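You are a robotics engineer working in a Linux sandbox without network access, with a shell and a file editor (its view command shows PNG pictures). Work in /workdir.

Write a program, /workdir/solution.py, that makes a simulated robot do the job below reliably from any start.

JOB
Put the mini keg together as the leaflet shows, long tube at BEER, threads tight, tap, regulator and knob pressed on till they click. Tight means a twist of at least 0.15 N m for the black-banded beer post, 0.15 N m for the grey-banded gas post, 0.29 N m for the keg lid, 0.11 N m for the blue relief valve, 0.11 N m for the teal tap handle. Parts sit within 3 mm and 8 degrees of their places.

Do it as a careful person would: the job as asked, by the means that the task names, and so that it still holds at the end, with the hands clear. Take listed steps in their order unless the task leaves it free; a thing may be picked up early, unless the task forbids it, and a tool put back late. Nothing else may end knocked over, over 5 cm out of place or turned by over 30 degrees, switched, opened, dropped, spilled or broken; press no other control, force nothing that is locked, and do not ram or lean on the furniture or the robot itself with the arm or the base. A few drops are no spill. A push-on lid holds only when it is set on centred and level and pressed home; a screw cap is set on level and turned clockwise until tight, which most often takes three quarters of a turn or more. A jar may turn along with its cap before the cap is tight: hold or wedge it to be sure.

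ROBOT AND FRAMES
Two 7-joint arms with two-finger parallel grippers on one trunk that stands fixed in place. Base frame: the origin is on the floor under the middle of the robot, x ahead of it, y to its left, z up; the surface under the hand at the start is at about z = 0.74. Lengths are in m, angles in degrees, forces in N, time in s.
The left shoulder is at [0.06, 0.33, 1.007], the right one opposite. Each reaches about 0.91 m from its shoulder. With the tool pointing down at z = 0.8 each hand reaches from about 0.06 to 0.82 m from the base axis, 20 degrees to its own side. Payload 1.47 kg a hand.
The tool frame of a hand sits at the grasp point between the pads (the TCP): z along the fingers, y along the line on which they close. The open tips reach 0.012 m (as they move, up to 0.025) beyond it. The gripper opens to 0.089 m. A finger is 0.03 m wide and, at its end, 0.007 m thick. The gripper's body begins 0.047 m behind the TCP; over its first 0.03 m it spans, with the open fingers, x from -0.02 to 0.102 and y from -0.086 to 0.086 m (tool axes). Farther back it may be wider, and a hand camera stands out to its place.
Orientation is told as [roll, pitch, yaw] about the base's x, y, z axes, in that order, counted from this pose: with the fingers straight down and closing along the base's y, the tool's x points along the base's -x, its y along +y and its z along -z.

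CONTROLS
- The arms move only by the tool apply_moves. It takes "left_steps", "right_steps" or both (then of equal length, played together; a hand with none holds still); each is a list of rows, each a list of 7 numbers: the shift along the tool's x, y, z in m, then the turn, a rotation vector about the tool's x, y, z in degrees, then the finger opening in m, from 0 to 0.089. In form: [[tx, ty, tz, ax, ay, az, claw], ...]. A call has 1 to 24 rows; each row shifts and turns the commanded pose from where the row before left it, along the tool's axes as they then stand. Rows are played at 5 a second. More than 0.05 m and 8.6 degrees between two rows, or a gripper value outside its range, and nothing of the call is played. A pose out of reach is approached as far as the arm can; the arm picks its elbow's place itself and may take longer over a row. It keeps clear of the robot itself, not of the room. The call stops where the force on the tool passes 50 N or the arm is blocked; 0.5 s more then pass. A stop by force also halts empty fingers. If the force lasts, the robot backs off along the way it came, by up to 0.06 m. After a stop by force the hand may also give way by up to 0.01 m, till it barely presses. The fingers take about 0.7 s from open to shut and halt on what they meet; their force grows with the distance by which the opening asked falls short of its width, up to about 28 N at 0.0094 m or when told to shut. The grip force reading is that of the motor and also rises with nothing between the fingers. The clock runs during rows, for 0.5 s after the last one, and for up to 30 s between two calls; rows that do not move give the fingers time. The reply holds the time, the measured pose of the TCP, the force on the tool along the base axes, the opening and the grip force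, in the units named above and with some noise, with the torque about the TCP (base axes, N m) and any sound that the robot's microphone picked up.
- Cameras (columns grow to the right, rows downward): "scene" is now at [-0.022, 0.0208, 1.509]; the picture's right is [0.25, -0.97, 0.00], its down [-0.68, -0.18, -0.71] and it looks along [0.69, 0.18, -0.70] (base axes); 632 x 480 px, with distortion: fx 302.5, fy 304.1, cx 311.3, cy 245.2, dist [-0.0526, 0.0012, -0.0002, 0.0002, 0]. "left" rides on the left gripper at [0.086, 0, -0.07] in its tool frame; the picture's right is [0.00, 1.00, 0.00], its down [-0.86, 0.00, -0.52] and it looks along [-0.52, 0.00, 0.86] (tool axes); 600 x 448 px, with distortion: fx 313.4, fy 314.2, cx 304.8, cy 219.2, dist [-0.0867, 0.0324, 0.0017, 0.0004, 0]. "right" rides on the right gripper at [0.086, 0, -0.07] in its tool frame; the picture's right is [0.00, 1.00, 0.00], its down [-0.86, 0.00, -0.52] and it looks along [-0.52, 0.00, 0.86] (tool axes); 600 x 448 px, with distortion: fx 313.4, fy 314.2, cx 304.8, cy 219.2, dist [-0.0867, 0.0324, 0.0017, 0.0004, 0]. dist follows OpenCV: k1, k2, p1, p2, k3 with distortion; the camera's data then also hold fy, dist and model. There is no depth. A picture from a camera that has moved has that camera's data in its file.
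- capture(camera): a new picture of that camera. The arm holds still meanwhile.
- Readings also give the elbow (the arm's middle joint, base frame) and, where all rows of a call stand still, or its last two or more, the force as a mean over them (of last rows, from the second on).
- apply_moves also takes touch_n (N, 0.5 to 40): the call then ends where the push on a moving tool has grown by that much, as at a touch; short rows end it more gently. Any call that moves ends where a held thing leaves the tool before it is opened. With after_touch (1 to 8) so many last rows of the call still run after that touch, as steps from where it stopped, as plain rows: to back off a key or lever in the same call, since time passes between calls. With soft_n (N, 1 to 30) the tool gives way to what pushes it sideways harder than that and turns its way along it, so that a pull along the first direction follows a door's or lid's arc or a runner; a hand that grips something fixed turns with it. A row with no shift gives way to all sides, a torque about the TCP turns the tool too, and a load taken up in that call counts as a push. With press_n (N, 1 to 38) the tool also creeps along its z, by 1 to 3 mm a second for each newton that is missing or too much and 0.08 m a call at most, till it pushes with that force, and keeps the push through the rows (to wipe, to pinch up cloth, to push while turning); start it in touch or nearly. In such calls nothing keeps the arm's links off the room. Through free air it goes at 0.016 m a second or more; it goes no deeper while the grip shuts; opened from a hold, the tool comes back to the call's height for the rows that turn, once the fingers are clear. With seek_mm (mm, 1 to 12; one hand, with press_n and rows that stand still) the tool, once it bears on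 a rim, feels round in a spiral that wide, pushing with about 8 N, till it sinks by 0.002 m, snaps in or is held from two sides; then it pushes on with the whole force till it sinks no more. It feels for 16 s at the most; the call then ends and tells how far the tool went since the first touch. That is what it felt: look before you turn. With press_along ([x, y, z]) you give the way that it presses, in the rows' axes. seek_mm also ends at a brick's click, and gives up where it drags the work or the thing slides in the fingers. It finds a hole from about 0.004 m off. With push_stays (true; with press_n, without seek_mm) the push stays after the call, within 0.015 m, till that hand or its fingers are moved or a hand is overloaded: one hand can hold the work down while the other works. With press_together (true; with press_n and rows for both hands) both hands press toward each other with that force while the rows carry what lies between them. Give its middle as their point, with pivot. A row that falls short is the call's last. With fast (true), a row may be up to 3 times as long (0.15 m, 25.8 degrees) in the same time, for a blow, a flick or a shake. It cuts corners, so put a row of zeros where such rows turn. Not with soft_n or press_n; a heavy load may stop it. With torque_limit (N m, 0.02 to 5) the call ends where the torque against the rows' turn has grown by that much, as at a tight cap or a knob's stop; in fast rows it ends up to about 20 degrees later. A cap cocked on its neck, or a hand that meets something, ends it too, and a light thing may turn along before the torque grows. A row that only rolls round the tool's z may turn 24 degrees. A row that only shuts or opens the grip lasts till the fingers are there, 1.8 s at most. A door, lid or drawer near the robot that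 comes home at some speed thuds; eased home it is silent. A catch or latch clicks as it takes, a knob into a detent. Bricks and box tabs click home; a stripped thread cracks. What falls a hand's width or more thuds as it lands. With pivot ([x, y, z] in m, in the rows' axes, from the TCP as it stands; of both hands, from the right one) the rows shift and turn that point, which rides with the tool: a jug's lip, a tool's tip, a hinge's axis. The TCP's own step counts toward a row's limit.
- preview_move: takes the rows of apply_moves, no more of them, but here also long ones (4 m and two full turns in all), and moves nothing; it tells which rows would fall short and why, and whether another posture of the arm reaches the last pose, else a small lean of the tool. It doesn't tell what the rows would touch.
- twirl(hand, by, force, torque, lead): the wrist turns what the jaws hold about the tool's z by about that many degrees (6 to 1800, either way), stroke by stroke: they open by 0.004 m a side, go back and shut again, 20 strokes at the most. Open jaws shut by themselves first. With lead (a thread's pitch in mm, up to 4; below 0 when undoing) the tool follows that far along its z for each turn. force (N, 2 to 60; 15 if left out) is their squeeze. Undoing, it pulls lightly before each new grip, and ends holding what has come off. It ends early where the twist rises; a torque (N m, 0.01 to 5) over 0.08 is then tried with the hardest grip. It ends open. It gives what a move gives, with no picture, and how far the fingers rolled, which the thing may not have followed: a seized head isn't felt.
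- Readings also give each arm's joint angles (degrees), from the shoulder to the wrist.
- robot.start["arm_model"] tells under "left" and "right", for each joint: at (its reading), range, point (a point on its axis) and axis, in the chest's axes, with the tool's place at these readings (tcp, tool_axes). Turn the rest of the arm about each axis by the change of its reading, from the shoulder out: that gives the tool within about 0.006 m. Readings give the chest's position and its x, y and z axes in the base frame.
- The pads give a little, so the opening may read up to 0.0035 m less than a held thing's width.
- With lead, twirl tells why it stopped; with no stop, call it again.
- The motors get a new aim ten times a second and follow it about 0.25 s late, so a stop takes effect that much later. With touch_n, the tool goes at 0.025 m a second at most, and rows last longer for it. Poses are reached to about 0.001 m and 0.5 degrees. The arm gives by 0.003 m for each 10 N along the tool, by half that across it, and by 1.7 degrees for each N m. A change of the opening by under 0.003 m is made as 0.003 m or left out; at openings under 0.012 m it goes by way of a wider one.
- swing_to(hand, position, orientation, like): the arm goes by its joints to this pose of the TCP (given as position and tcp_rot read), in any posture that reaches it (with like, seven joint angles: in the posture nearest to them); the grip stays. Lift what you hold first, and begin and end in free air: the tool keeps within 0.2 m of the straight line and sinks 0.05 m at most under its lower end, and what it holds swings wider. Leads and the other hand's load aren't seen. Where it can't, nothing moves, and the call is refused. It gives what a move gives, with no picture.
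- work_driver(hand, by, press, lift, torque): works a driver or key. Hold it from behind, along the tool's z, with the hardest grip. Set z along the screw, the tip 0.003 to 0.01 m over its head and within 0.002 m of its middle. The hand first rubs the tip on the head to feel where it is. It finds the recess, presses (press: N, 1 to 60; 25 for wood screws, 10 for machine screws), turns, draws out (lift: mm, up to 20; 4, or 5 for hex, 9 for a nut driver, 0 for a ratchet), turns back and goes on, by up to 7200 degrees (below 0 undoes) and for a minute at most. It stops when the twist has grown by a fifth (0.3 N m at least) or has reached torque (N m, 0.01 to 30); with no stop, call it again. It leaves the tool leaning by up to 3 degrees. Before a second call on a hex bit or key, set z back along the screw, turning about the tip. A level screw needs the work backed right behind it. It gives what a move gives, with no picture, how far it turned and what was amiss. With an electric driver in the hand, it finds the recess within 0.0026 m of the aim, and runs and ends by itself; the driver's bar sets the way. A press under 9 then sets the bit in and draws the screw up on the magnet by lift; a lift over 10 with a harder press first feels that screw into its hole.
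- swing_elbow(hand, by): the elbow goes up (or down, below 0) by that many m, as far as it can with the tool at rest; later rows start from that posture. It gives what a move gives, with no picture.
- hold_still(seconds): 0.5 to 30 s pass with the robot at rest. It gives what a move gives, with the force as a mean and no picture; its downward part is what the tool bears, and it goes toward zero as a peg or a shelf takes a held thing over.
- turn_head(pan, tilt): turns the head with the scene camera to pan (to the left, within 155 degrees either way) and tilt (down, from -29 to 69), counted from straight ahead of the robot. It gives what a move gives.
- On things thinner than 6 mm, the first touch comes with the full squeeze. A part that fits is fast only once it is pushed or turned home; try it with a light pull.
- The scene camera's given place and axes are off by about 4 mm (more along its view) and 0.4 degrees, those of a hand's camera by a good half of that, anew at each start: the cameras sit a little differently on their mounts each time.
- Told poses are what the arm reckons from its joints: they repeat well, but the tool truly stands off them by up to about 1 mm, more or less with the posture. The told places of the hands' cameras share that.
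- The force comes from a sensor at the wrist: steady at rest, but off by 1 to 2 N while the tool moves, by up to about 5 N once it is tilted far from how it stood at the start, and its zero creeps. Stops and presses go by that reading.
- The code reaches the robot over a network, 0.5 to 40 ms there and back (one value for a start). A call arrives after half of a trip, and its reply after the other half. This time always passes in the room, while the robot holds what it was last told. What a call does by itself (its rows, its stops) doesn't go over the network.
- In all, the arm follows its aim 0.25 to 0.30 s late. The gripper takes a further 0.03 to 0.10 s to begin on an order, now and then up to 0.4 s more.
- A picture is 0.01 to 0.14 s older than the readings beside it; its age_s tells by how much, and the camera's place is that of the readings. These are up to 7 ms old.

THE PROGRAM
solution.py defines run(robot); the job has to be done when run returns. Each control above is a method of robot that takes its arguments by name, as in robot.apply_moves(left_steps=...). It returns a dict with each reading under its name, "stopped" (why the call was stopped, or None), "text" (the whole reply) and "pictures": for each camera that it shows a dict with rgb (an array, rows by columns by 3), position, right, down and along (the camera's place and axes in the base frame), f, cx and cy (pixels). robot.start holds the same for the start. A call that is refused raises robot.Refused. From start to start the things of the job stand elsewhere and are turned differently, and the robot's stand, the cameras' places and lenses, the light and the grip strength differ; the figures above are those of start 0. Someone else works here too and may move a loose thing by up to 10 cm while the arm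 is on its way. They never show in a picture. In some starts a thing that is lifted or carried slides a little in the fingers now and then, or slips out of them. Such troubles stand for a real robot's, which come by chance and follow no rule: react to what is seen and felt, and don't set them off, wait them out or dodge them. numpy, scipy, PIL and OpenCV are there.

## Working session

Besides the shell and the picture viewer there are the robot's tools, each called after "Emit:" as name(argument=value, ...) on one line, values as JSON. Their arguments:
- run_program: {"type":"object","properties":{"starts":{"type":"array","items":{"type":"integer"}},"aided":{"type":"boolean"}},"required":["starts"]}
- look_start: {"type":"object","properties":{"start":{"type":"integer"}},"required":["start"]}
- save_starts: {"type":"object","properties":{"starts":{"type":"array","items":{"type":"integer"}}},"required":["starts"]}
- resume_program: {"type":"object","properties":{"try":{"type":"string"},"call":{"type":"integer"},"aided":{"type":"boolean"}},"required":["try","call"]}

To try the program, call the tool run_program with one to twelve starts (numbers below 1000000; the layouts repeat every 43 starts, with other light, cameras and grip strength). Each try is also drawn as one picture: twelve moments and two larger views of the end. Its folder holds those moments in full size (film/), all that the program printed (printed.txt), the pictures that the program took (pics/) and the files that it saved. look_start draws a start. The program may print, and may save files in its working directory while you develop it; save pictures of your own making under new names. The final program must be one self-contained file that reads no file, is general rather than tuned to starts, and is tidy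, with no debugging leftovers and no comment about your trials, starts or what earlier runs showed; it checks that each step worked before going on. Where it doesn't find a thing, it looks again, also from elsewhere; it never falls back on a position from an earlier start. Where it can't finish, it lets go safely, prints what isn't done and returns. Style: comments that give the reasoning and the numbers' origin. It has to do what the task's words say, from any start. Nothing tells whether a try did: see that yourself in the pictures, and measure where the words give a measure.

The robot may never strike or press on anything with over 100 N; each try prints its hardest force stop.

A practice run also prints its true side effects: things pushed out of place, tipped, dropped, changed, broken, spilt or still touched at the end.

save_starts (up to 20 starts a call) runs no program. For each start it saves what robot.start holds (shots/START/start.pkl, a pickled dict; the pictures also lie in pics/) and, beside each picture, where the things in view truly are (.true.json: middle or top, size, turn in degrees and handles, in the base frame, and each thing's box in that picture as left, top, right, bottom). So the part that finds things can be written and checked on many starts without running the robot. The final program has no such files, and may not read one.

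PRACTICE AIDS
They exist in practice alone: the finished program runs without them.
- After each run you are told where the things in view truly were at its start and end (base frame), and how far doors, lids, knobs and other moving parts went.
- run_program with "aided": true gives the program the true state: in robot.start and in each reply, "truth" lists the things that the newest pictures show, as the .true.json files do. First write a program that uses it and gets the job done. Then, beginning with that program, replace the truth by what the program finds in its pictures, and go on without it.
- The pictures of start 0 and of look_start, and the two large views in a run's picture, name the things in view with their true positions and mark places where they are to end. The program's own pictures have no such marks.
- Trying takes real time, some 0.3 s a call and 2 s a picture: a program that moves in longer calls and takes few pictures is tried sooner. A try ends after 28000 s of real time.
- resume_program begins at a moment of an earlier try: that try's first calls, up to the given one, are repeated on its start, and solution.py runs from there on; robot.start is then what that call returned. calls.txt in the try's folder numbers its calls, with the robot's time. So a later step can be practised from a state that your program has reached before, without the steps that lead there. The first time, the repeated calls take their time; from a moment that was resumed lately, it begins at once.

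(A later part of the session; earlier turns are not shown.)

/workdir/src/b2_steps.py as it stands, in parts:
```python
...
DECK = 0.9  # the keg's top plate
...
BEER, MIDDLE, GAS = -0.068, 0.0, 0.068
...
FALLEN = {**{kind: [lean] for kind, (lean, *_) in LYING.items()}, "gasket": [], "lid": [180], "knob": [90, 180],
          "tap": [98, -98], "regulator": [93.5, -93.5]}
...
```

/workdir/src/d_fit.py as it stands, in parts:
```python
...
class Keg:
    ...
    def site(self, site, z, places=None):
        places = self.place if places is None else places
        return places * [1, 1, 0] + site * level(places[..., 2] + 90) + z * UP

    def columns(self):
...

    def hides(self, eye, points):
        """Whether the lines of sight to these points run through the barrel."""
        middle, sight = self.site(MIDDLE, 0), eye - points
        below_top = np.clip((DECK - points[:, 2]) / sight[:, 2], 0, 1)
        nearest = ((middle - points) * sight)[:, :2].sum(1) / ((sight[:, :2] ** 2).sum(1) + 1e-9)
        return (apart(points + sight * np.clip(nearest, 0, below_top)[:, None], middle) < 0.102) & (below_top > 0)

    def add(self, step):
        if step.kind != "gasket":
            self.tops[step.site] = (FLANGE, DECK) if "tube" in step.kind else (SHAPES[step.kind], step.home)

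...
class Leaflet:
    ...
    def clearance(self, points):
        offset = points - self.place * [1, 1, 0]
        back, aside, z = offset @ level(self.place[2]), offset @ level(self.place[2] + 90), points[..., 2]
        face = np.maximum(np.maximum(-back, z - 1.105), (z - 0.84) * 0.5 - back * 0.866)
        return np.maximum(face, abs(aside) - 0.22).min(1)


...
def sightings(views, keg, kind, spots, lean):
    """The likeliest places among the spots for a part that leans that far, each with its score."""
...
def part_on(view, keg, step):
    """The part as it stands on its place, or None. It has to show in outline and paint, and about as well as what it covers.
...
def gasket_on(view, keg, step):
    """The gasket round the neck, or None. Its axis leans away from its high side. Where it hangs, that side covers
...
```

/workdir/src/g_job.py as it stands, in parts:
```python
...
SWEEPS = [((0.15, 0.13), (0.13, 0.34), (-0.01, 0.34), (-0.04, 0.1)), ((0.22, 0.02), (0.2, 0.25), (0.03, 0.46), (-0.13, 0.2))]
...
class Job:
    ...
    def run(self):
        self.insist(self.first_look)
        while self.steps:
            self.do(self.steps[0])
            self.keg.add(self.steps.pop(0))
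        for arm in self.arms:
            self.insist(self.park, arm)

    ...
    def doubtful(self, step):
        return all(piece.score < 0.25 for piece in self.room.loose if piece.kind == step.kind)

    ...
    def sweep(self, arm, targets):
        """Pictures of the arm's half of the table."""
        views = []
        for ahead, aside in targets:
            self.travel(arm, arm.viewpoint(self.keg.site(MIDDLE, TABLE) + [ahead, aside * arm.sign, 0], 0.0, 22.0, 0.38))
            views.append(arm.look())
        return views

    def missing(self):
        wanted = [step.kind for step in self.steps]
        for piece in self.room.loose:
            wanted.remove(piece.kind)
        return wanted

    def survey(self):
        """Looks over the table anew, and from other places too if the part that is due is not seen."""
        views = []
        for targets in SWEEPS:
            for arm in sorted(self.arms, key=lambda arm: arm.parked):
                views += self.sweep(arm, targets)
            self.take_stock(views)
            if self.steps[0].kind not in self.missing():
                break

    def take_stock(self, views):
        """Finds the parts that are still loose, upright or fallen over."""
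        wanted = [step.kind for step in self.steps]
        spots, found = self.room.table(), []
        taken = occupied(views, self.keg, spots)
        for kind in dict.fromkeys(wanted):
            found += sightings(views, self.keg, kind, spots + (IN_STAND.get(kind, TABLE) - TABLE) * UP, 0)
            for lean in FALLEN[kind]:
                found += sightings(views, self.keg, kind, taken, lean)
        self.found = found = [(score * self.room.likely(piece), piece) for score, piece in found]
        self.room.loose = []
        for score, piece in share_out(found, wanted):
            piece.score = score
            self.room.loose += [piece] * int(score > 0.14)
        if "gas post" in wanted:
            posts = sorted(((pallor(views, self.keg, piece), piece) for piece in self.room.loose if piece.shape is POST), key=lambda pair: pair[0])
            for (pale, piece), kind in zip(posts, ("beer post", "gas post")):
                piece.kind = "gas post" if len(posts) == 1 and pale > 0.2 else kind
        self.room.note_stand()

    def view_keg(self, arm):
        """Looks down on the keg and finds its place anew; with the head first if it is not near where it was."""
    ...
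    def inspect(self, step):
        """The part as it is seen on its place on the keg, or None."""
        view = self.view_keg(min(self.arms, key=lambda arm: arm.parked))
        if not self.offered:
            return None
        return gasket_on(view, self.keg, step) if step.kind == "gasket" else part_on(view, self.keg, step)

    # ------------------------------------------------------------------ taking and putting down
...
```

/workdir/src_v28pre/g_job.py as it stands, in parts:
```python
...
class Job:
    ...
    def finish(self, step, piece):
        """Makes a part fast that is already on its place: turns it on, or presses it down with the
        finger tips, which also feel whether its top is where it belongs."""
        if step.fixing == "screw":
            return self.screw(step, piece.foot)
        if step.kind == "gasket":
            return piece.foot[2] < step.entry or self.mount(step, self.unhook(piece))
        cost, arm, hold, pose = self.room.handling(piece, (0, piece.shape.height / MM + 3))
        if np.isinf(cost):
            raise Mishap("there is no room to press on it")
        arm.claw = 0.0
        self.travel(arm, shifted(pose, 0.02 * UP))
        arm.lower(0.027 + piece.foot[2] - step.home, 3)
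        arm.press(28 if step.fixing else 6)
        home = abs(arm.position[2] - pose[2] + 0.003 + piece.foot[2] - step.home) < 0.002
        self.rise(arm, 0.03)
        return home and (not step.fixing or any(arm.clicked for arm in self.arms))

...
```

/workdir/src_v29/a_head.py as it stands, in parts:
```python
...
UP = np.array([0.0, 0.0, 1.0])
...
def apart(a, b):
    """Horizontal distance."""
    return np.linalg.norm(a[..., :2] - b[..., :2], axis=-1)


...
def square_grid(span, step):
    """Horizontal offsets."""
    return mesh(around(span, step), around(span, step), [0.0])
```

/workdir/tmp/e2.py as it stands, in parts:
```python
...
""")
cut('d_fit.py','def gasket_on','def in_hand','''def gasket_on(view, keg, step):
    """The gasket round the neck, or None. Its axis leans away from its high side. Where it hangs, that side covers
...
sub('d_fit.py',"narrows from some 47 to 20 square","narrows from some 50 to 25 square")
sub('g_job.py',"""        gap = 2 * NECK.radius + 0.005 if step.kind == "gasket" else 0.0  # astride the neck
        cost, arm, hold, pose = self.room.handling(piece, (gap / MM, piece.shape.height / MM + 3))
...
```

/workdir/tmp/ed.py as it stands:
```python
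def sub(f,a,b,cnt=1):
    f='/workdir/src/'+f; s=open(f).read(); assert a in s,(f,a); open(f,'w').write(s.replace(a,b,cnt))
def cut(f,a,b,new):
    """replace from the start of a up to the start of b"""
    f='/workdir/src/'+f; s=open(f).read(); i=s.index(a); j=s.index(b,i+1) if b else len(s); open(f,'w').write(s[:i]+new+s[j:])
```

View /workdir/tmp/a.png

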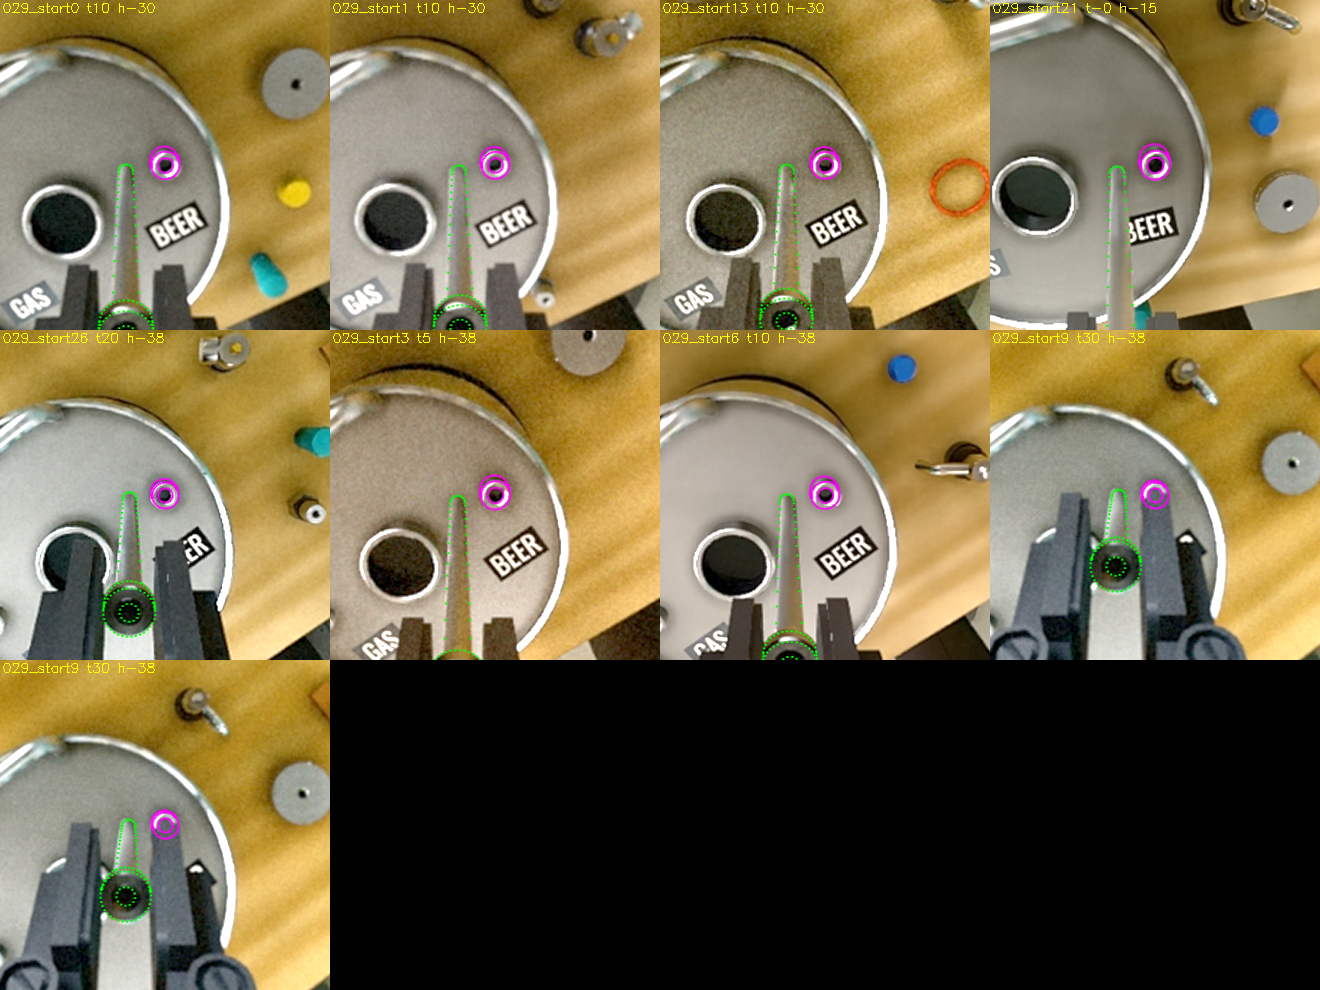

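```bash
cd /workdir; for f in runs/0[12]*/log.txt; do grep -n -B2 "left the tool" $f | awk -v f=$f 'BEGIN{print f} {print substr($0,1,150)}' | awk 'NR==1{h=$0;next} NR==2{print h} {print}'; done | head -120
```

```text
runs/024_start11/log.txt
140-#106 t171.6 l seat n1  0.6503 0.1668 0.9377 h-175.5 t-0.4 F3.3,1.8,-1.2  g24.2/26 q3=25 q7=-152 
141-#107 t173.2 l rise n2  0.6499 0.1699 0.9726 h-175.3 t-0.1 F0.1,5.2,-7.0  g19.5/24 q3=25 q7=-153 
142:#108 t174.3 l fly n24  0.6497 0.1656 1.0082 h-173.6 t-0.1 F0.7,0.1,0.3  g0.0/22 q3=25 q7=-151 row 3: the held thing left the tool
--
170-#132 t207.9 l take n1  0.6456 0.1894 0.9409 h90.0 t-4.7 F3.2,0.0,0.3  g27.3/27 q3=8 q7=102 
171-#133 t208.9 l rise n2  0.6441 0.1888 0.9679 h90.1 t-4.7 F0.9,-0.6,-14.3  g18.7/27 q3=8 q7=102 
172:#134 t209.6 l fly n7  0.6453 0.1897 1.0162 h90.1 t-5.2 F0.2,0.4,-0.4  g0.0/21 q3=8 q7=102 row 2: the held thing left the tool
--
200-#158 t242.4 l take n1  0.6433 0.1957 0.9401 h82.3 t-4.9 F2.2,-0.1,0.7  g27.7/27 q3=28 q7=100 
201-#159 t243.7 l rise n2  0.6419 0.1948 0.9712 h82.3 t-5.0 F0.0,0.3,-14.4  g18.7/26 q3=28 q7=100 
202:#160 t244.4 l fly n8  0.6430 0.1954 0.9841 h82.4 t-4.9 F0.2,0.3,0.4  g0.0/22 q3=28 q7=100 row 1: the held thing left the tool
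--
232-#186 t278.6 l take n1  0.6409 0.2042 0.9393 h89.8 t-4.9 F2.7,0.1,0.6  g24.2/27 q3=32 q7=108 
233-#187 t279.9 l rise n2  0.6395 0.2056 0.9735 h89.9 t-4.8 F0.2,1.7,-12.7  g18.7/27 q3=34 q7=108 
234:#188 t281.1 l fly n8  0.6416 0.1969 1.0080 h89.8 t-4.9 F0.2,0.1,0.4  g0.0/22 q3=34 q7=109 row 3: the held thing left the tool
--
264-#214 t315.6 l take n1  0.6372 0.2255 0.9390 h90.1 t-0.1 F1.5,0.5,0.5  g26.5/27 q3=40 q7=112 
265-#215 t316.6 l rise n2  0.6359 0.2257 0.9708 h89.9 t0.2 F1.0,-1.3,-15.8  g18.7/27 q3=40 q7=111 
266:#216 t317.8 l fly n8  0.6390 0.2152 1.0094 h89.9 t0.2 F0.3,0.2,0.4  g0.0/22 q3=39 q7=112 row 3: the held thing left the tool
--
296-#242 t353.0 l take n1  0.6325 0.2426 0.9389 h82.7 t0.1 F3.3,-0.1,0.2  g27.3/26 q3=10 q7=94 
297-#243 t354.0 l rise n2  0.6302 0.2435 0.9657 h82.7 t-0.0 F-0.8,1.0,-14.0  g19.1/25 q3=10 q7=94 
298:#244 t355.0 l fly n10  0.6322 0.2429 1.0157 h82.7 t0.2 F0.1,0.4,0.0  g0.0/22 q3=10 q7=94 row 3: the held thing left the tool
runs/024_start2/log.txt
181-      CAUGHT False
182-#140 t229.7 l seat n1  0.6509 -0.1164 0.9437 h-87.5 t24.7 F-3.2,1.2,-3.5  g23.9/28 q3=29 q7=-54 
183:#141 t231.1 l rise n2  0.6518 -0.1164 0.9831 h-87.1 t25.1 F-0.9,0.8,-0.4  g0.0/23 q3=29 q7=-53 row 2: the held thing left the tool
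runs/024_start26/log.txt
373-#314 t431.5 r take n1  0.7914 -0.3607 0.7693 h15.2 t10.1 F-0.9,0.4,2.5  g56.8/22 q3=4 q7=-19 
374-#315 t432.5 r rise n2  0.7908 -0.3602 0.8043 h15.1 t10.1 F-0.6,0.3,-0.7  g56.8/23 q3=4 q7=-19 
375:#316 t435.2 r fly n19  0.7181 -0.2065 0.9962 h43.8 t9.9 F-0.5,0.0,0.1  g0.0/19 q3=12 q7=-33 row 11: the held thing left the tool heard: thud
runs/024_start6/log.txt
522-#423 t676.6 r approach n15 touch_=5.0 0.5739 -0.2861 0.7837 h88.2 t-0.0 F-0.3,-0.4,0.4  g42.1/0 q3=-2 q7=-84 
523-#424 t677.8 r take n1  0.5740 -0.2861 0.7840 h88.2 t-0.0 F-0.2,-0.2,0.6  g27.7/27 q3=-2 q7=-84 
524:#425 t679.0 r rise n2  0.5741 -0.2858 0.8190 h88.2 t0.0 F-0.2,-0.2,0.5  g0.0/18 q3=-1 q7=-84 row 2: the held thing left the tool
runs/024_start9/log.txt
449-#383 t497.3 r take n1  0.5704 -0.2872 0.7666 h22.5 t-0.2 F0.4,-0.3,-0.2  g58.0/25 q3=2 q7=-17 
450-#384 t498.2 r rise n2  0.5702 -0.2871 0.8011 h22.5 t-0.3 F0.7,-0.6,-0.9  g55.3/2 q3=2 q7=-17 
451:#385 t498.7 r fly n15  0.5710 -0.2872 0.8110 h22.5 t-0.2 F0.1,-0.3,-0.2  g0.0/19 q3=2 q7=-17 row 1: the held thing left the tool
runs/026_start19/log.txt
101-#88 t165.3 r grasp n1  0.5229 -0.2811 0.7700 h97.7 t54.9 F0.4,-2.3,0.3  g58.0/28 q3=-5 q7=-150  stops so far: 1, the hardest at 50 N
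102-#89 t166.2 r rise n2  0.5224 -0.2813 0.8047 h97.6 t54.9 F-0.3,-2.2,-1.0  g58.0/28 q3=-5 q7=-147  stops so far: 1, the hardest at 50 N
103:#90 t167.9 r fly n24  0.5221 -0.2812 0.9146 h97.6 t55.0 F0.2,-2.3,0.5  g0.0/21 q3=-6 q7=-137 row 4: the held thing left the tool stops so far: 1, 
runs/027_start19/log.txt
134-#118 t237.6 l descend n10 touch_=5.0 0.7096 0.0477 0.7654 h136.3 t0.0 F0.0,-0.5,-0.6  g28.0/0 q3=36 q7=172 
135-#119 t238.7 l grasp n1  0.7097 0.0478 0.7655 h136.3 t0.0 F-0.1,-0.5,-0.7  g13.2/28 q3=36 q7=172 
136:#120 t240.0 l rise n2  0.7096 0.0473 0.8003 h136.3 t0.0 F-0.1,-0.5,-1.0  g0.0/22 q3=36 q7=171 row 2: the held thing left the tool
runs/027_start5/log.txt
412-#339 t623.4 r grasp n1  0.4406 -0.2557 0.7676 h44.8 t-4.7 F0.0,0.4,0.4  g58.0/28 q3=16 q7=-25 
413-#340 t624.5 r rise n2  0.4409 -0.2554 0.8025 h44.9 t-4.9 F0.0,0.3,-1.0  g58.0/28 q3=17 q7=-28 
414:#341 t626.1 r fly n16  0.4413 -0.2567 0.9917 h45.0 t-4.9 F0.6,0.7,0.2  g0.0/3 q3=18 q7=-36 row 6: the held thing left the tool heard: thud
runs/029_start1/log.txt
266-#211 t392.2 l lower n19 touch_=7.0 0.6006 0.0513 0.9282 h-29.9 t0.4 F-2.1,0.9,3.3  g51.6/0 q3=5 q7=-1 
267-#212 t394.9 l press n8 press_=10.0 0.6004 0.0510 0.9277 h-29.7 t0.5 F-2.8,1.7,9.3 T-0.26,0.10,-0.05 g53.2/9 q3=5 q7=-1 
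268:#213 t396.2 l press n2  0.6007 0.0520 0.9286 h-29.7 t0.5 F-0.4,0.5,0.8 T-0.07,-0.06,0.00 g49.7/0 q3=5 q7=-1 row 2: the held thing left the tool
runs/029_start21/log.txt
315-#250 t488.8 l press n8 press_=10.0 0.5047 0.0949 0.9368 h-29.7 t0.1 F-5.1,2.1,10.3 T0.14,0.07,0.05 g52.8/5 q3=10 q7=-1 
316-#251 t489.8 l press n2  0.5046 0.0950 0.9369 h-29.7 t0.2 F-0.6,-0.9,5.0 T0.05,-0.07,0.05 g52.8/5 q3=10 q7=-1 
317:#252 t490.6 l rise n2  0.5038 0.0955 0.9645 h-29.7 t0.1 F-0.7,-0.1,0.5  g50.4/0 q3=10 q7=-1 row 2: the held thing left the tool
--
364-#292 t567.6 l press n8 press_=10.0 0.5055 0.0945 0.9363 h-22.5 t-0.1 F-3.6,1.8,10.4 T0.15,0.11,0.01 g52.4/4 q3=40 q7=11 
365-#293 t568.5 l press n2  0.5054 0.0946 0.9365 h-22.5 t-0.0 F0.4,0.1,4.3 T0.08,-0.01,0.04 g51.9/3 q3=40 q7=11 
366:#294 t569.5 l rise n2  0.5041 0.0951 0.9634 h-22.5 t-0.1 F-0.4,-0.1,0.3  g50.8/0 q3=40 q7=10 row 2: the held thing left the tool
--
416-#337 t651.2 l press n8 press_=10.0 0.5040 0.0945 0.9289 h-30.0 t-0.0 F-4.5,1.8,11.1 T0.08,0.05,0.02 g49.1/4 q3=57 q7=8 
417-#338 t652.2 l press n2  0.5038 0.0944 0.9292 h-30.0 t0.0 F-1.6,-0.4,4.6 T0.03,0.01,0.04 g47.6/0 q3=57 q7=8 
418:#339 t653.0 l rise n2  0.5043 0.0951 0.9571 h-29.9 t0.1 F0.1,-0.2,0.3  g50.8/0 q3=58 q7=6 row 2: the held thing left the tool
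runs/029_start3/log.txt
263-#209   pic 039 find_keg gasket
264-#210 t396.7 l swing_elbow n0 by=0.3 0.3403 0.5799 1.1006 h29.9 t0.0 F0.0,0.7,-0.7  g4.4/25 q3=-26 q7=-3 
265:#211 t398.7 l fly n19  0.4038 0.3436 1.1006 h16.6 t9.0 F0.2,0.6,-0.1  g0.0/22 q3=-1 q7=17 row 7: the held thing left the tool heard: thud, thud
runs/029_start6/log.txt
241-      confirm err [-0.3  0.5  0. ] nose None moved 4.0
242-#191 t355.1 l descend n10 touch_=5.0 0.6343 0.4255 0.7673 h-29.9 t0.2 F0.2,0.3,0.2  g22.7/0 q3=-5 q7=-42 
243:#192 t356.5 l grasp n1  0.6345 0.4256 0.7692 h-29.9 t0.2 F0.3,0.4,0.9  g0.0/22 q3=-5 q7=-42 row 1: the held thing left the tool
--
292-#229 t423.1 l lower n19 touch_=7.0 0.5487 0.0012 0.9371 h-30.3 t-0.1 F-1.8,0.2,1.4  g51.5/2 q3=11 q7=7 row 17: 
293-#230 t425.2 l press n8 press_=10.0 0.5489 0.0008 0.9362 h-30.1 t-0.1 F-5.4,1.1,9.2 T0.00,0.18,-0.04 g51.8/4 q3=11 q7=7 
294:#231 t427.0 l press n2  0.5492 0.0027 0.9353 h-29.9 t0.1 F-0.4,-0.4,1.4 T-0.03,0.04,0.01 g53.3/6 q3=11 q7=7 row 2: the held thing left the tool
295:#232 t427.9 l rise n2  0.5491 0.0021 0.9658 h-29.9 t0.2 F0.2,0.0,0.0  g50.0/0 q3=11 q7=7 row 2: the held thing left the tool
--
585-#466 t865.3 r grasp n1  0.7371 -0.2497 0.7915 h75.1 t0.1 F-0.6,-1.3,2.8  g25.6/28 q3=-15 q7=-75 
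586-#467 t866.4 r rise n2  0.7374 -0.2501 0.8263 h75.1 t0.2 F-0.7,-0.5,0.4  g25.2/28 q3=-15 q7=-75 
587:#468 t868.5 r fly n17  0.6886 -0.2549 1.0719 h75.1 t0.2 F-1.0,-0.8,0.7  g0.0/23 q3=-14 q7=-72 row 8: the held thing left the tool heard: thud
```

```bash
cd /workdir; cat > tmp/e3.py <<'EOF'
import sys; sys.path.insert(0,'/workdir/tmp')
from ed import *
cut('g_job.py','    def survey(self):','    def take_stock','''    def survey(self):
        """Looks over the table anew. If the part that is due is not seen, it looks from other places too,
        and then on top of the keg, where steel on steel makes every sighting doubtful."""
        views, kind = [], self.steps[0].kind
        for targets in SWEEPS:
            for arm in sorted(self.arms, key=lambda arm: arm.parked):
                views += self.sweep(arm, targets)
            self.take_stock(views)
            if kind not in self.missing():
                return
        views.append(self.view_keg(arm))
        found = [pair for lean in (0, *FALLEN[kind]) for pair in sightings(views, self.keg, kind, self.keg.deck(), lean)]
        score, piece = max(found, key=lambda pair: pair[0], default=(0, None))
        if score > 0.2:
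            piece.score = 0.0
            self.room.loose.append(piece)

''')
sub('d_fit.py','''    def hides(self, eye, points):''','''    def deck(self):
        """Spots all over its free top, 4 mm apart."""
        middle = self.site(MIDDLE, DECK)
        spots = middle + square_grid(0.092, 0.004)
        return spots[(apart(spots, middle) < 0.094) & (clearance(spots[:, None] + 0.006 * UP, self.columns()) > 0.003)]

    def hides(self, eye, points):''')
sub('g_job.py','''        if not self.offered:
            return None
        return gasket_on(view, self.keg, step) if step.kind == "gasket" else part_on(view, self.keg, step)
''','''        if step.kind == "gasket":
            return gasket_on(view, self.keg, step)
        return part_on(view, self.keg, step) if self.offered else None
''')
sub('g_job.py','''            self.keg.add(self.steps.pop(0))
''','''            self.keg.add(self.steps.pop(0))
            self.room.loose = [piece for piece in self.room.loose if any(step.kind == piece.kind for step in self.steps)]
''')
EOF
python3 tmp/e3.py; sh tmp/build.sh dev False
```

```text
2134 solution.py
```

Emit:
run_program(starts=[9,26,4,7,8,10,11,12], aided=true)

```text
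start 9: the program ran to its end; ended at 1123 s after 632 calls; force stops 0; side effects: none; picture: runs/030_start9/film.png
truly, at the start (base frame, m): long dip tube middle [0.726, 0.241, 0.82], turned -87.0 degrees; poppet middle [0.731, 0.145, 0.772], turned -87.0 degrees; short dip tube middle [0.696, 0.124, 0.759], turned 158.0 degrees; poppet middle [0.733, 0.097, 0.772], turned -87.0 degrees; lid gasket middle [0.604, 0.139, 0.743], turned 144.0 degrees; black-banded beer post middle [0.53, 0.067, 0.76], turned -15.0 degrees; black beer tap middle [0.686, -0.255, 0.772], turned -85.0 degrees; grey-banded gas post middle [0.515, -0.075, 0.76], turned -161.0 degrees; grey gas regulator middle [0.772, -0.374, 0.772], turned 5.0 degrees; keg lid middle [0.573, -0.285, 0.749], turned 93.0 degrees; blue relief valve middle [0.777, 0.03, 0.75], turned -13.0 degrees; teal tap handle middle [0.507, -0.402, 0.767], turned -61.0 degrees; yellow pressure knob middle [0.564, -0.412, 0.747], turned 88.0 degrees; blue hose plug middle [0.461, 0.499, 0.748], turned 0.0 degrees; blue hose plug middle [0.529, 0.499, 0.748], turned 0.0 degrees; blue gas hose middle [0.495, 0.409, 0.744]
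truly, at the end (base frame, m): poppet middle [0.64, -0.046, 0.916], turned -83.0 degrees; short dip tube middle [0.687, -0.053, 0.905], turned -90.0 degrees; poppet middle [0.638, -0.182, 0.921], turned -80.0 degrees; lid gasket middle [0.638, -0.116, 0.903], turned 45.0 degrees; black-banded beer post middle [0.638, -0.183, 0.92], turned 8.0 degrees; black beer tap middle [0.686, -0.255, 0.772], turned -85.0 degrees; grey-banded gas post middle [0.639, -0.047, 0.92], turned 148.0 degrees; grey gas regulator middle [0.772, -0.374, 0.772], turned 5.0 degrees; keg lid middle [0.639, -0.115, 0.915], turned 120.0 degrees; teal tap handle middle [0.507, -0.402, 0.767], turned -61.0 degrees; yellow pressure knob middle [0.564, -0.412, 0.747], turned 88.0 degrees; mini keg middle [0.639, -0.115, 0.843], turned -90.0 degrees; valve rest middle [0.62, -0.37, 0.745], turned -90.0 degrees; worn washer middle [0.51, -0.6, 0.744], turned -90.0 degrees; leaflet middle [0.963, -0.191, 0.973], turned -84.0 degrees; knurled bonnet middle [0.51, -0.7, 0.75], turned 90.0 degrees
t302 NOT HOME short tube [  6.3 -17.7  16. ] 66
t413 NOT HOME poppet [-1.4 -0.6 -5. ] 0
t707 valve: it is no longer where it was
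t736 LYING valve [0.777, -0.051, 0.751] 90 MISSED
t736 no plan valve [0.127 0.051 0.74 ]
t774 BAD CONFIRM valve
t774 no plan valve [0.139 0.054 0.751]
t774 valve: no hand gets at it
t804 LYING valve [0.777, -0.051, 0.751] 90 MISSED
t824 BAD CONFIRM valve
t824 no plan valve [0.139 0.054 0.751]
t824 valve: no hand gets at it
t853 LYING valve [0.777, -0.051, 0.751] 90 MISSED
t872 BAD CONFIRM valve
t872 no plan valve [0.138 0.054 0.751]
t872 valve: no hand gets at it
t901 LYING valve [0.777, -0.051, 0.751] 90 MISSED
t922 BAD CONFIRM valve
t922 no plan valve [0.138 0.053 0.751]
t922 valve: no hand gets at it
t953 LYING valve [0.777, -0.051, 0.751] 90 MISSED
t973 BAD CONFIRM valve
t973 no plan valve [0.138 0.054 0.751]
t973 valve: no hand gets at it
t1001 LYING valve [0.777, -0.051, 0.751] 90 MISSED
t1021 BAD CONFIRM valve
t1021 no plan valve [0.139 0.054 0.751]
t1021 valve: no hand gets at it
t1049 LYING valve [0.777, -0.051, 0.751] 90 MISSED
t1069 BAD CONFIRM valve
t1069 no plan valve [0.138 0.054 0.751]
t1069 valve: no hand gets at it
t1098 LYING valve [0.777, -0.051, 0.751] 90 MISSED
t1118 BAD CONFIRM valve
t1118 no plan valve [0.138 0.053 0.751]
t1118 valve: no hand gets at it
dev stop
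real 1343 cpu 207

start 26: the program ran to its end; ended at 918 s after 482 calls; force stops 0; side effects: none; picture: runs/030_start26/film.png
truly, at the start (base frame, m): long dip tube middle [0.651, 0.32, 0.82], turned -89.0 degrees; poppet middle [0.653, 0.224, 0.772], turned -89.0 degrees; short dip tube middle [0.733, 0.294, 0.759], turned 166.0 degrees; poppet middle [0.654, 0.176, 0.772], turned -89.0 degrees; lid gasket middle [0.54, 0.238, 0.743], turned 159.0 degrees; black-banded beer post middle [0.528, -0.157, 0.76], turned -54.0 degrees; black beer tap middle [0.773, -0.154, 0.772], turned 78.0 degrees; grey-banded gas post middle [0.508, 0.094, 0.76], turned 35.0 degrees; grey gas regulator middle [0.691, -0.173, 0.772], turned 141.0 degrees; keg lid middle [0.791, -0.363, 0.749], turned 4.0 degrees; blue relief valve middle [0.68, -0.301, 0.75], turned 96.0 degrees; teal tap handle middle [0.58, -0.196, 0.767], turned -159.0 degrees; yellow pressure knob middle [0.505, -0.378, 0.747], turned 83.0 degrees; valve rest middle [0.62, -0.27, 0.745], turned -90.0 degrees; mini keg middle [0.65, 0.0, 0.843], turned -90.0 degrees; worn washer middle [0.51, -0.5, 0.744], turned -90.0 degrees
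truly, at the end (base frame, m): poppet middle [0.65, 0.067, 0.921], turned -89.0 degrees; lid gasket middle [0.649, -0.001, 0.903], turned 152.0 degrees; black-banded beer post middle [0.65, -0.068, 0.92], turned -50.0 degrees; black beer tap middle [0.634, -0.069, 0.959], turned -89.0 degrees; grey-banded gas post middle [0.65, 0.068, 0.92], turned 29.0 degrees; grey gas regulator middle [0.646, 0.068, 0.958], turned -89.0 degrees; keg lid middle [0.65, 0.0, 0.915], turned 94.0 degrees; blue relief valve middle [0.65, 0.0, 0.929], turned 108.0 degrees; teal tap handle middle [0.65, -0.068, 1.006], turned -102.0 degrees; yellow pressure knob middle [0.65, 0.068, 0.986], turned 51.0 degrees; blue hose plug middle [0.461, 0.599, 0.748], turned 0.0 degrees; knurled bonnet middle [0.51, -0.6, 0.75], turned 90.0 degrees; blue gas hose middle [0.495, 0.509, 0.744]; blue hose plug middle [0.529, 0.599, 0.748], turned 0.0 degrees; worn washer middle [0.51, -0.5, 0.744], turned -90.0 degrees; red hose plug middle [0.576, 0.599, 0.748], turned 0.0 degrees
t373 NOT HOME gasket [ 1.8  1.4 -1. ] 22
t399 NOT HOME gasket [ 1.5 -0.4 -1. ] 16
t414 NOT HOME gasket [ 1.4  0.8 -3. ] 19
t429 NOT HOME gasket [ 3.4  0.8 -5. ] 22
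t441 gasket: it has tipped in the fingers
t453 NOT HOME gasket [ 1.8 -0.3 -4. ] 19
t497 lid: it is no longer where it was
real 1134 cpu 118

start 4: the program ran to its end; ended at 542 s after 285 calls; force stops 0; side effects: none; picture: runs/030_start4/film.png
truly, at the start (base frame, m): long dip tube middle [0.546, 0.333, 0.82], turned -83.0 degrees; poppet middle [0.558, 0.238, 0.772], turned -83.0 degrees; short dip tube middle [0.708, 0.191, 0.759], turned 43.0 degrees; poppet middle [0.564, 0.19, 0.772], turned -83.0 degrees; lid gasket middle [0.372, 0.007, 0.743], turned 172.0 degrees; black beer tap middle [0.56, -0.149, 0.772], turned -84.0 degrees; grey-banded gas post middle [0.763, 0.209, 0.76], turned -144.0 degrees; grey gas regulator middle [0.614, -0.235, 0.772], turned -152.0 degrees; keg lid middle [0.473, -0.348, 0.749], turned -99.0 degrees; blue relief valve middle [0.42, -0.213, 0.75], turned -38.0 degrees; teal tap handle middle [0.343, -0.142, 0.767], turned -110.0 degrees; yellow pressure knob middle [0.488, -0.209, 0.747], turned 22.0 degrees; mini keg middle [0.55, 0.0, 0.843], turned -90.0 degrees; valve rest middle [0.52, -0.27, 0.745], turned -90.0 degrees; tube stand middle [0.555, 0.262, 0.754], turned -83.0 degrees
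truly, at the end (base frame, m): long dip tube middle [0.524, -0.067, 0.844], turned -87.0 degrees; poppet middle [0.523, 0.068, 0.921], turned -83.0 degrees; poppet middle [0.524, -0.067, 0.921], turned -83.0 degrees; lid gasket middle [0.523, 0.0, 0.909], turned 141.0 degrees; black-banded beer post middle [0.523, -0.067, 0.92], turned -176.0 degrees; black beer tap middle [0.56, -0.149, 0.772], turned -84.0 degrees; grey-banded gas post middle [0.523, 0.069, 0.92], turned 140.0 degrees; grey gas regulator middle [0.614, -0.235, 0.772], turned -152.0 degrees; keg lid middle [0.473, -0.348, 0.749], turned -99.0 degrees; blue relief valve middle [0.42, -0.213, 0.75], turned -38.0 degrees; teal tap handle middle [0.343, -0.142, 0.767], turned -110.0 degrees; yellow pressure knob middle [0.488, -0.209, 0.747], turned 22.0 degrees; mini keg middle [0.523, 0.001, 0.843], turned -90.0 degrees; blue hose plug middle [0.361, 0.598, 0.748], turned 0.0 degrees; blue hose plug middle [0.429, 0.598, 0.748], turned 0.0 degrees; blue gas hose middle [0.395, 0.509, 0.744]
t260 no plan beer post [ 0.132 -0.02   0.74 ]
t408 NOT HOME gasket [ 2.  1. -4.] 20
t420 gasket: it has tipped in the fingers
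t432 NOT HOME gasket [ 1.7  0.9 -2. ] 18
t451 NOT HOME gasket [ 1.8  0.3 -4. ] 21
t462 gasket: it has tipped in the fingers
t474 NOT HOME gasket [ 1.9  0.1 -4. ] 21
t494 NOT HOME gasket [ 0.9 -0.1 -2. ] 15
t494 gasket: there is no room to press on it
t500 NOT HOME gasket [ 0.8  0.  -2. ] 15
t516 NOT HOME gasket [ 1. -1. -2.] 15
t531 NOT HOME gasket [-0.2 -1.1 -2. ] 11
t531 gasket: there is no room to press on it
t537 NOT HOME gasket [-0.2 -1.  -2. ] 11
t542 Not finished (too many tries); left to do: gasket, lid, valve, tap, regulator, handle, knob
real 687 cpu 97

start 7: the program ran to its end; ended at 853 s after 446 calls; force stops 0; side effects: none; picture: runs/030_start7/film.png
truly, at the start (base frame, m): long dip tube middle [0.608, 0.312, 0.82], turned -112.0 degrees; poppet middle [0.572, 0.223, 0.772], turned -112.0 degrees; short dip tube middle [0.746, 0.245, 0.759], turned -14.0 degrees; poppet middle [0.554, 0.178, 0.772], turned -112.0 degrees; lid gasket middle [0.408, 0.244, 0.743], turned 100.0 degrees; black-banded beer post middle [0.718, 0.168, 0.76], turned 13.0 degrees; black beer tap middle [0.602, -0.221, 0.772], turned -137.0 degrees; grey gas regulator middle [0.435, -0.338, 0.772], turned -64.0 degrees; keg lid middle [0.392, -0.045, 0.749], turned -154.0 degrees; blue relief valve middle [0.626, -0.138, 0.75], turned -86.0 degrees; teal tap handle middle [0.367, -0.119, 0.767], turned 157.0 degrees; yellow pressure knob middle [0.399, -0.216, 0.747], turned -66.0 degrees; mini keg middle [0.55, 0.0, 0.843], turned -90.0 degrees; valve rest middle [0.52, -0.27, 0.745], turned -90.0 degrees; tube stand middle [0.581, 0.245, 0.754], turned -112.0 degrees
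truly, at the end (base frame, m): poppet middle [0.551, 0.067, 0.921], turned -113.0 degrees; lid gasket middle [0.551, 0.0, 0.903], turned 136.0 degrees; black-banded beer post middle [0.549, -0.068, 0.92], turned -113.0 degrees; black beer tap middle [0.533, -0.069, 0.959], turned -88.0 degrees; grey-banded gas post middle [0.551, 0.068, 0.92], turned 53.0 degrees; grey gas regulator middle [0.546, 0.068, 0.958], turned -93.0 degrees; keg lid middle [0.55, 0.0, 0.915], turned 12.0 degrees; blue relief valve middle [0.55, 0.0, 0.929], turned 45.0 degrees; teal tap handle middle [0.549, -0.068, 1.006], turned 161.0 degrees; yellow pressure knob middle [0.551, 0.068, 0.986], turned 50.0 degrees; blue hose plug middle [0.361, 0.599, 0.748], turned 0.0 degrees; knurled bonnet middle [0.41, -0.6, 0.75], turned 90.0 degrees; blue hose plug middle [0.429, 0.599, 0.748], turned 0.0 degrees; blue gas hose middle [0.395, 0.509, 0.744]; worn washer middle [0.41, -0.5, 0.744], turned -90.0 degrees; red hose plug middle [0.476, 0.599, 0.748], turned 0.0 degrees
t206 BAD CONFIRM gas post
t408 gasket: it has tipped in the fingers
t430 gasket: it has tipped in the fingers
t459 NOT HOME gasket [-0.5 -0.9 -2. ] 17
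t675 regulator: it is no longer where it was
real 1047 cpu 107

start 8: the program ran to its end; ended at 720 s after 385 calls; force stops 0; side effects: none; picture: runs/030_start8/film.png
truly, at the start (base frame, m): long dip tube middle [0.68, 0.285, 0.82], turned -114.0 degrees; poppet middle [0.641, 0.198, 0.772], turned -114.0 degrees; short dip tube middle [0.75, 0.286, 0.759], turned -159.0 degrees; poppet middle [0.621, 0.154, 0.772], turned -114.0 degrees; lid gasket middle [0.717, 0.391, 0.743], turned 166.0 degrees; black-banded beer post middle [0.745, -0.084, 0.76], turned -144.0 degrees; black beer tap middle [0.703, -0.214, 0.772], turned 81.0 degrees; grey-banded gas post middle [0.539, 0.263, 0.76], turned -13.0 degrees; grey gas regulator middle [0.764, -0.312, 0.772], turned -28.0 degrees; keg lid middle [0.487, -0.19, 0.749], turned 175.0 degrees; blue relief valve middle [0.467, 0.017, 0.75], turned 26.0 degrees; teal tap handle middle [0.414, -0.159, 0.767], turned 111.0 degrees; yellow pressure knob middle [0.486, -0.256, 0.747], turned -32.0 degrees; valve rest middle [0.57, -0.27, 0.745], turned -90.0 degrees; mini keg middle [0.6, 0.0, 0.843], turned -90.0 degrees
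truly, at the end (base frame, m): poppet middle [0.599, -0.069, 0.921], turned -118.0 degrees; poppet middle [0.603, 0.066, 0.921], turned 178.0 degrees; lid gasket middle [0.6, -0.002, 0.903], turned 165.0 degrees; black-banded beer post middle [0.599, -0.069, 0.92], turned -142.0 degrees; black beer tap middle [0.583, -0.069, 0.959], turned -90.0 degrees; grey-banded gas post middle [0.602, 0.067, 0.92], turned 10.0 degrees; grey gas regulator middle [0.598, 0.067, 0.958], turned -94.0 degrees; keg lid middle [0.601, -0.001, 0.915], turned 123.0 degrees; blue relief valve middle [0.601, -0.001, 0.929], turned 40.0 degrees; teal tap handle middle [0.599, -0.069, 1.006], turned 122.0 degrees; yellow pressure knob middle [0.602, 0.067, 0.986], turned -93.0 degrees; blue hose plug middle [0.411, 0.599, 0.748], turned 0.0 degrees; knurled bonnet middle [0.46, -0.6, 0.75], turned 90.0 degrees; blue gas hose middle [0.445, 0.509, 0.744]; blue hose plug middle [0.479, 0.599, 0.748], turned 0.0 degrees; worn washer middle [0.46, -0.5, 0.744], turned -90.0 degrees
t260 BAD CONFIRM beer post
t383 NOT HOME gasket [ 1.2 -1.3 -1. ] 15
real 918 cpu 91

start 10: the program ran to its end; ended at 739 s after 379 calls; force stops 0; side effects: none; picture: runs/030_start10/film.png
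truly, at the start (base frame, m): long dip tube middle [0.664, 0.342, 0.82], turned -87.0 degrees; poppet middle [0.669, 0.246, 0.772], turned -87.0 degrees; short dip tube middle [0.713, 0.133, 0.759], turned -67.0 degrees; poppet middle [0.672, 0.198, 0.772], turned -87.0 degrees; lid gasket middle [0.444, 0.218, 0.743], turned -75.0 degrees; black-banded beer post middle [0.443, 0.328, 0.76], turned 31.0 degrees; black beer tap middle [0.707, -0.106, 0.772], turned -166.0 degrees; grey-banded gas post middle [0.592, 0.277, 0.76], turned 31.0 degrees; grey gas regulator middle [0.709, -0.201, 0.772], turned 141.0 degrees; keg lid middle [0.372, 0.052, 0.749], turned 160.0 degrees; teal tap handle middle [0.522, -0.274, 0.767], turned 59.0 degrees; yellow pressure knob middle [0.367, -0.272, 0.747], turned -74.0 degrees; mini keg middle [0.55, 0.05, 0.843], turned -90.0 degrees; valve rest middle [0.52, -0.22, 0.745], turned -90.0 degrees; tube stand middle [0.668, 0.27, 0.754], turned -87.0 degrees
truly, at the end (base frame, m): poppet middle [0.527, -0.022, 0.921], turned -90.0 degrees; poppet middle [0.535, 0.113, 0.921], turned -77.0 degrees; lid gasket middle [0.53, 0.046, 0.903], turned -76.0 degrees; black-banded beer post middle [0.527, -0.022, 0.92], turned 22.0 degrees; black beer tap middle [0.511, -0.023, 0.959], turned -87.0 degrees; grey-banded gas post middle [0.534, 0.114, 0.92], turned 129.0 degrees; grey gas regulator middle [0.53, 0.114, 0.958], turned -95.0 degrees; keg lid middle [0.531, 0.046, 0.915], turned 83.0 degrees; blue relief valve middle [0.531, 0.046, 0.929], turned -15.0 degrees; teal tap handle middle [0.527, -0.022, 1.006], turned 63.0 degrees; yellow pressure knob middle [0.534, 0.114, 0.986], turned -147.0 degrees; knurled bonnet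 middle [0.41, -0.55, 0.75], turned 90.0 degrees; blue hose plug middle [0.361, 0.649, 0.748], turned 0.0 degrees; blue gas hose middle [0.395, 0.559, 0.744]; blue hose plug middle [0.429, 0.649, 0.748], turned 0.0 degrees; red hose plug middle [0.476, 0.649, 0.748], turned 0.0 degrees
t376 NOT HOME gasket [ 0.1 -0.7 -1. ] 12
t468 no plan valve [ 0.171 -0.034  0.74 ]
real 977 cpu 104

start 11: the program ran to its end; ended at 981 s after 532 calls; force stops 0; side effects: none; picture: runs/030_start11/film.png
truly, at the start (base frame, m): long dip tube middle [0.734, 0.426, 0.82], turned -92.0 degrees; poppet middle [0.73, 0.33, 0.772], turned -92.0 degrees; short dip tube middle [0.691, 0.23, 0.759], turned -124.0 degrees; poppet middle [0.728, 0.282, 0.772], turned -92.0 degrees; lid gasket middle [0.473, 0.409, 0.743], turned -120.0 degrees; black-banded beer post middle [0.582, 0.335, 0.76], turned -144.0 degrees; black beer tap middle [0.722, -0.08, 0.772], turned 71.0 degrees; grey-banded gas post middle [0.548, 0.254, 0.76], turned -123.0 degrees; grey gas regulator middle [0.791, -0.17, 0.772], turned 1.0 degrees; keg lid middle [0.872, -0.211, 0.749], turned -14.0 degrees; blue relief valve middle [0.446, 0.046, 0.75], turned 141.0 degrees; teal tap handle middle [0.472, -0.132, 0.767], turned -146.0 degrees; yellow pressure knob middle [0.473, -0.255, 0.747], turned 136.0 degrees; mini keg middle [0.65, 0.1, 0.843], turned -90.0 degrees
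truly, at the end (base frame, m): lid gasket middle [0.651, 0.1, 0.903], turned -115.0 degrees; black-banded beer post middle [0.65, 0.032, 0.92], turned -47.0 degrees; black beer tap middle [0.634, 0.031, 0.959], turned -90.0 degrees; grey-banded gas post middle [0.65, 0.168, 0.92], turned -111.0 degrees; grey gas regulator middle [0.646, 0.168, 0.958], turned -90.0 degrees; keg lid middle [0.65, 0.1, 0.915], turned 64.0 degrees; blue relief valve middle [0.65, 0.1, 0.929], turned -177.0 degrees; teal tap handle middle [0.65, 0.032, 1.006], turned -73.0 degrees; yellow pressure knob middle [0.65, 0.168, 0.986], turned -159.0 degrees; blue gas hose middle [0.495, 0.609, 0.744]; blue hose plug middle [0.461, 0.698, 0.748], turned 0.0 degrees; knurled bonnet middle [0.51, -0.5, 0.75], turned 90.0 degrees; blue hose plug middle [0.529, 0.698, 0.748], turned 0.0 degrees; worn washer middle [0.51, -0.4, 0.744], turned -90.0 degrees; red hose plug middle [0.576, 0.698, 0.748], turned 0.0 degrees; red gas hose middle [0.61, 0.609, 0.744]
t330 beer post: it is no longer where it was
t816 BAD CONFIRM handle
real 1191 cpu 120

start 12: the program ran to its end; ended at 786 s after 421 calls; force stops 0; side effects: none; picture: runs/030_start12/film.png
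truly, at the start (base frame, m): long dip tube middle [0.561, 0.327, 0.82], turned -57.0 degrees; poppet middle [0.612, 0.246, 0.772], turned -57.0 degrees; short dip tube middle [0.692, 0.088, 0.759], turned -67.0 degrees; poppet middle [0.638, 0.206, 0.772], turned -57.0 degrees; lid gasket middle [0.381, 0.193, 0.743], turned 115.0 degrees; black-banded beer post middle [0.371, 0.01, 0.76], turned 3.0 degrees; black beer tap middle [0.723, -0.23, 0.772], turned 117.0 degrees; grey-banded gas post middle [0.411, 0.066, 0.76], turned 129.0 degrees; grey gas regulator middle [0.704, -0.343, 0.772], turned 65.0 degrees; keg lid middle [0.38, -0.106, 0.749], turned -93.0 degrees; blue relief valve middle [0.591, -0.216, 0.75], turned -135.0 degrees; teal tap handle middle [0.464, -0.255, 0.767], turned 51.0 degrees; yellow pressure knob middle [0.512, -0.189, 0.747], turned -176.0 degrees; mini keg middle [0.55, 0.0, 0.843], turned -90.0 degrees; valve rest middle [0.52, -0.27, 0.745], turned -90.0 degrees; tube stand middle [0.599, 0.267, 0.754], turned -57.0 degrees
truly, at the end (base frame, m): poppet middle [0.551, 0.068, 0.921], turned -62.0 degrees; lid gasket middle [0.549, 0.0, 0.903], turned 160.0 degrees; black-banded beer post middle [0.55, -0.068, 0.92], turned 56.0 degrees; black beer tap middle [0.534, -0.066, 0.959], turned -97.0 degrees; grey-banded gas post middle [0.551, 0.068, 0.92], turned 4.0 degrees; grey gas regulator middle [0.546, 0.068, 0.958], turned -87.0 degrees; keg lid middle [0.55, 0.0, 0.915], turned -110.0 degrees; blue relief valve middle [0.55, 0.0, 0.929], turned -123.0 degrees; teal tap handle middle [0.55, -0.068, 1.006], turned 57.0 degrees; yellow pressure knob middle [0.551, 0.068, 0.986], turned -178.0 degrees; blue hose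 plug middle [0.361, 0.599, 0.748], turned 0.0 degrees; knurled bonnet middle [0.41, -0.6, 0.75], turned 90.0 degrees; blue hose plug middle [0.429, 0.599, 0.748], turned 0.0 degrees; blue gas hose middle [0.395, 0.509, 0.744]; worn washer middle [0.41, -0.5, 0.744], turned -90.0 degrees; red hose plug middle [0.476, 0.599, 0.748], turned 0.0 degrees
t179 poppet: the poppet slipped out
t438 lid: the lid slipped out
real 992 cpu 117
```

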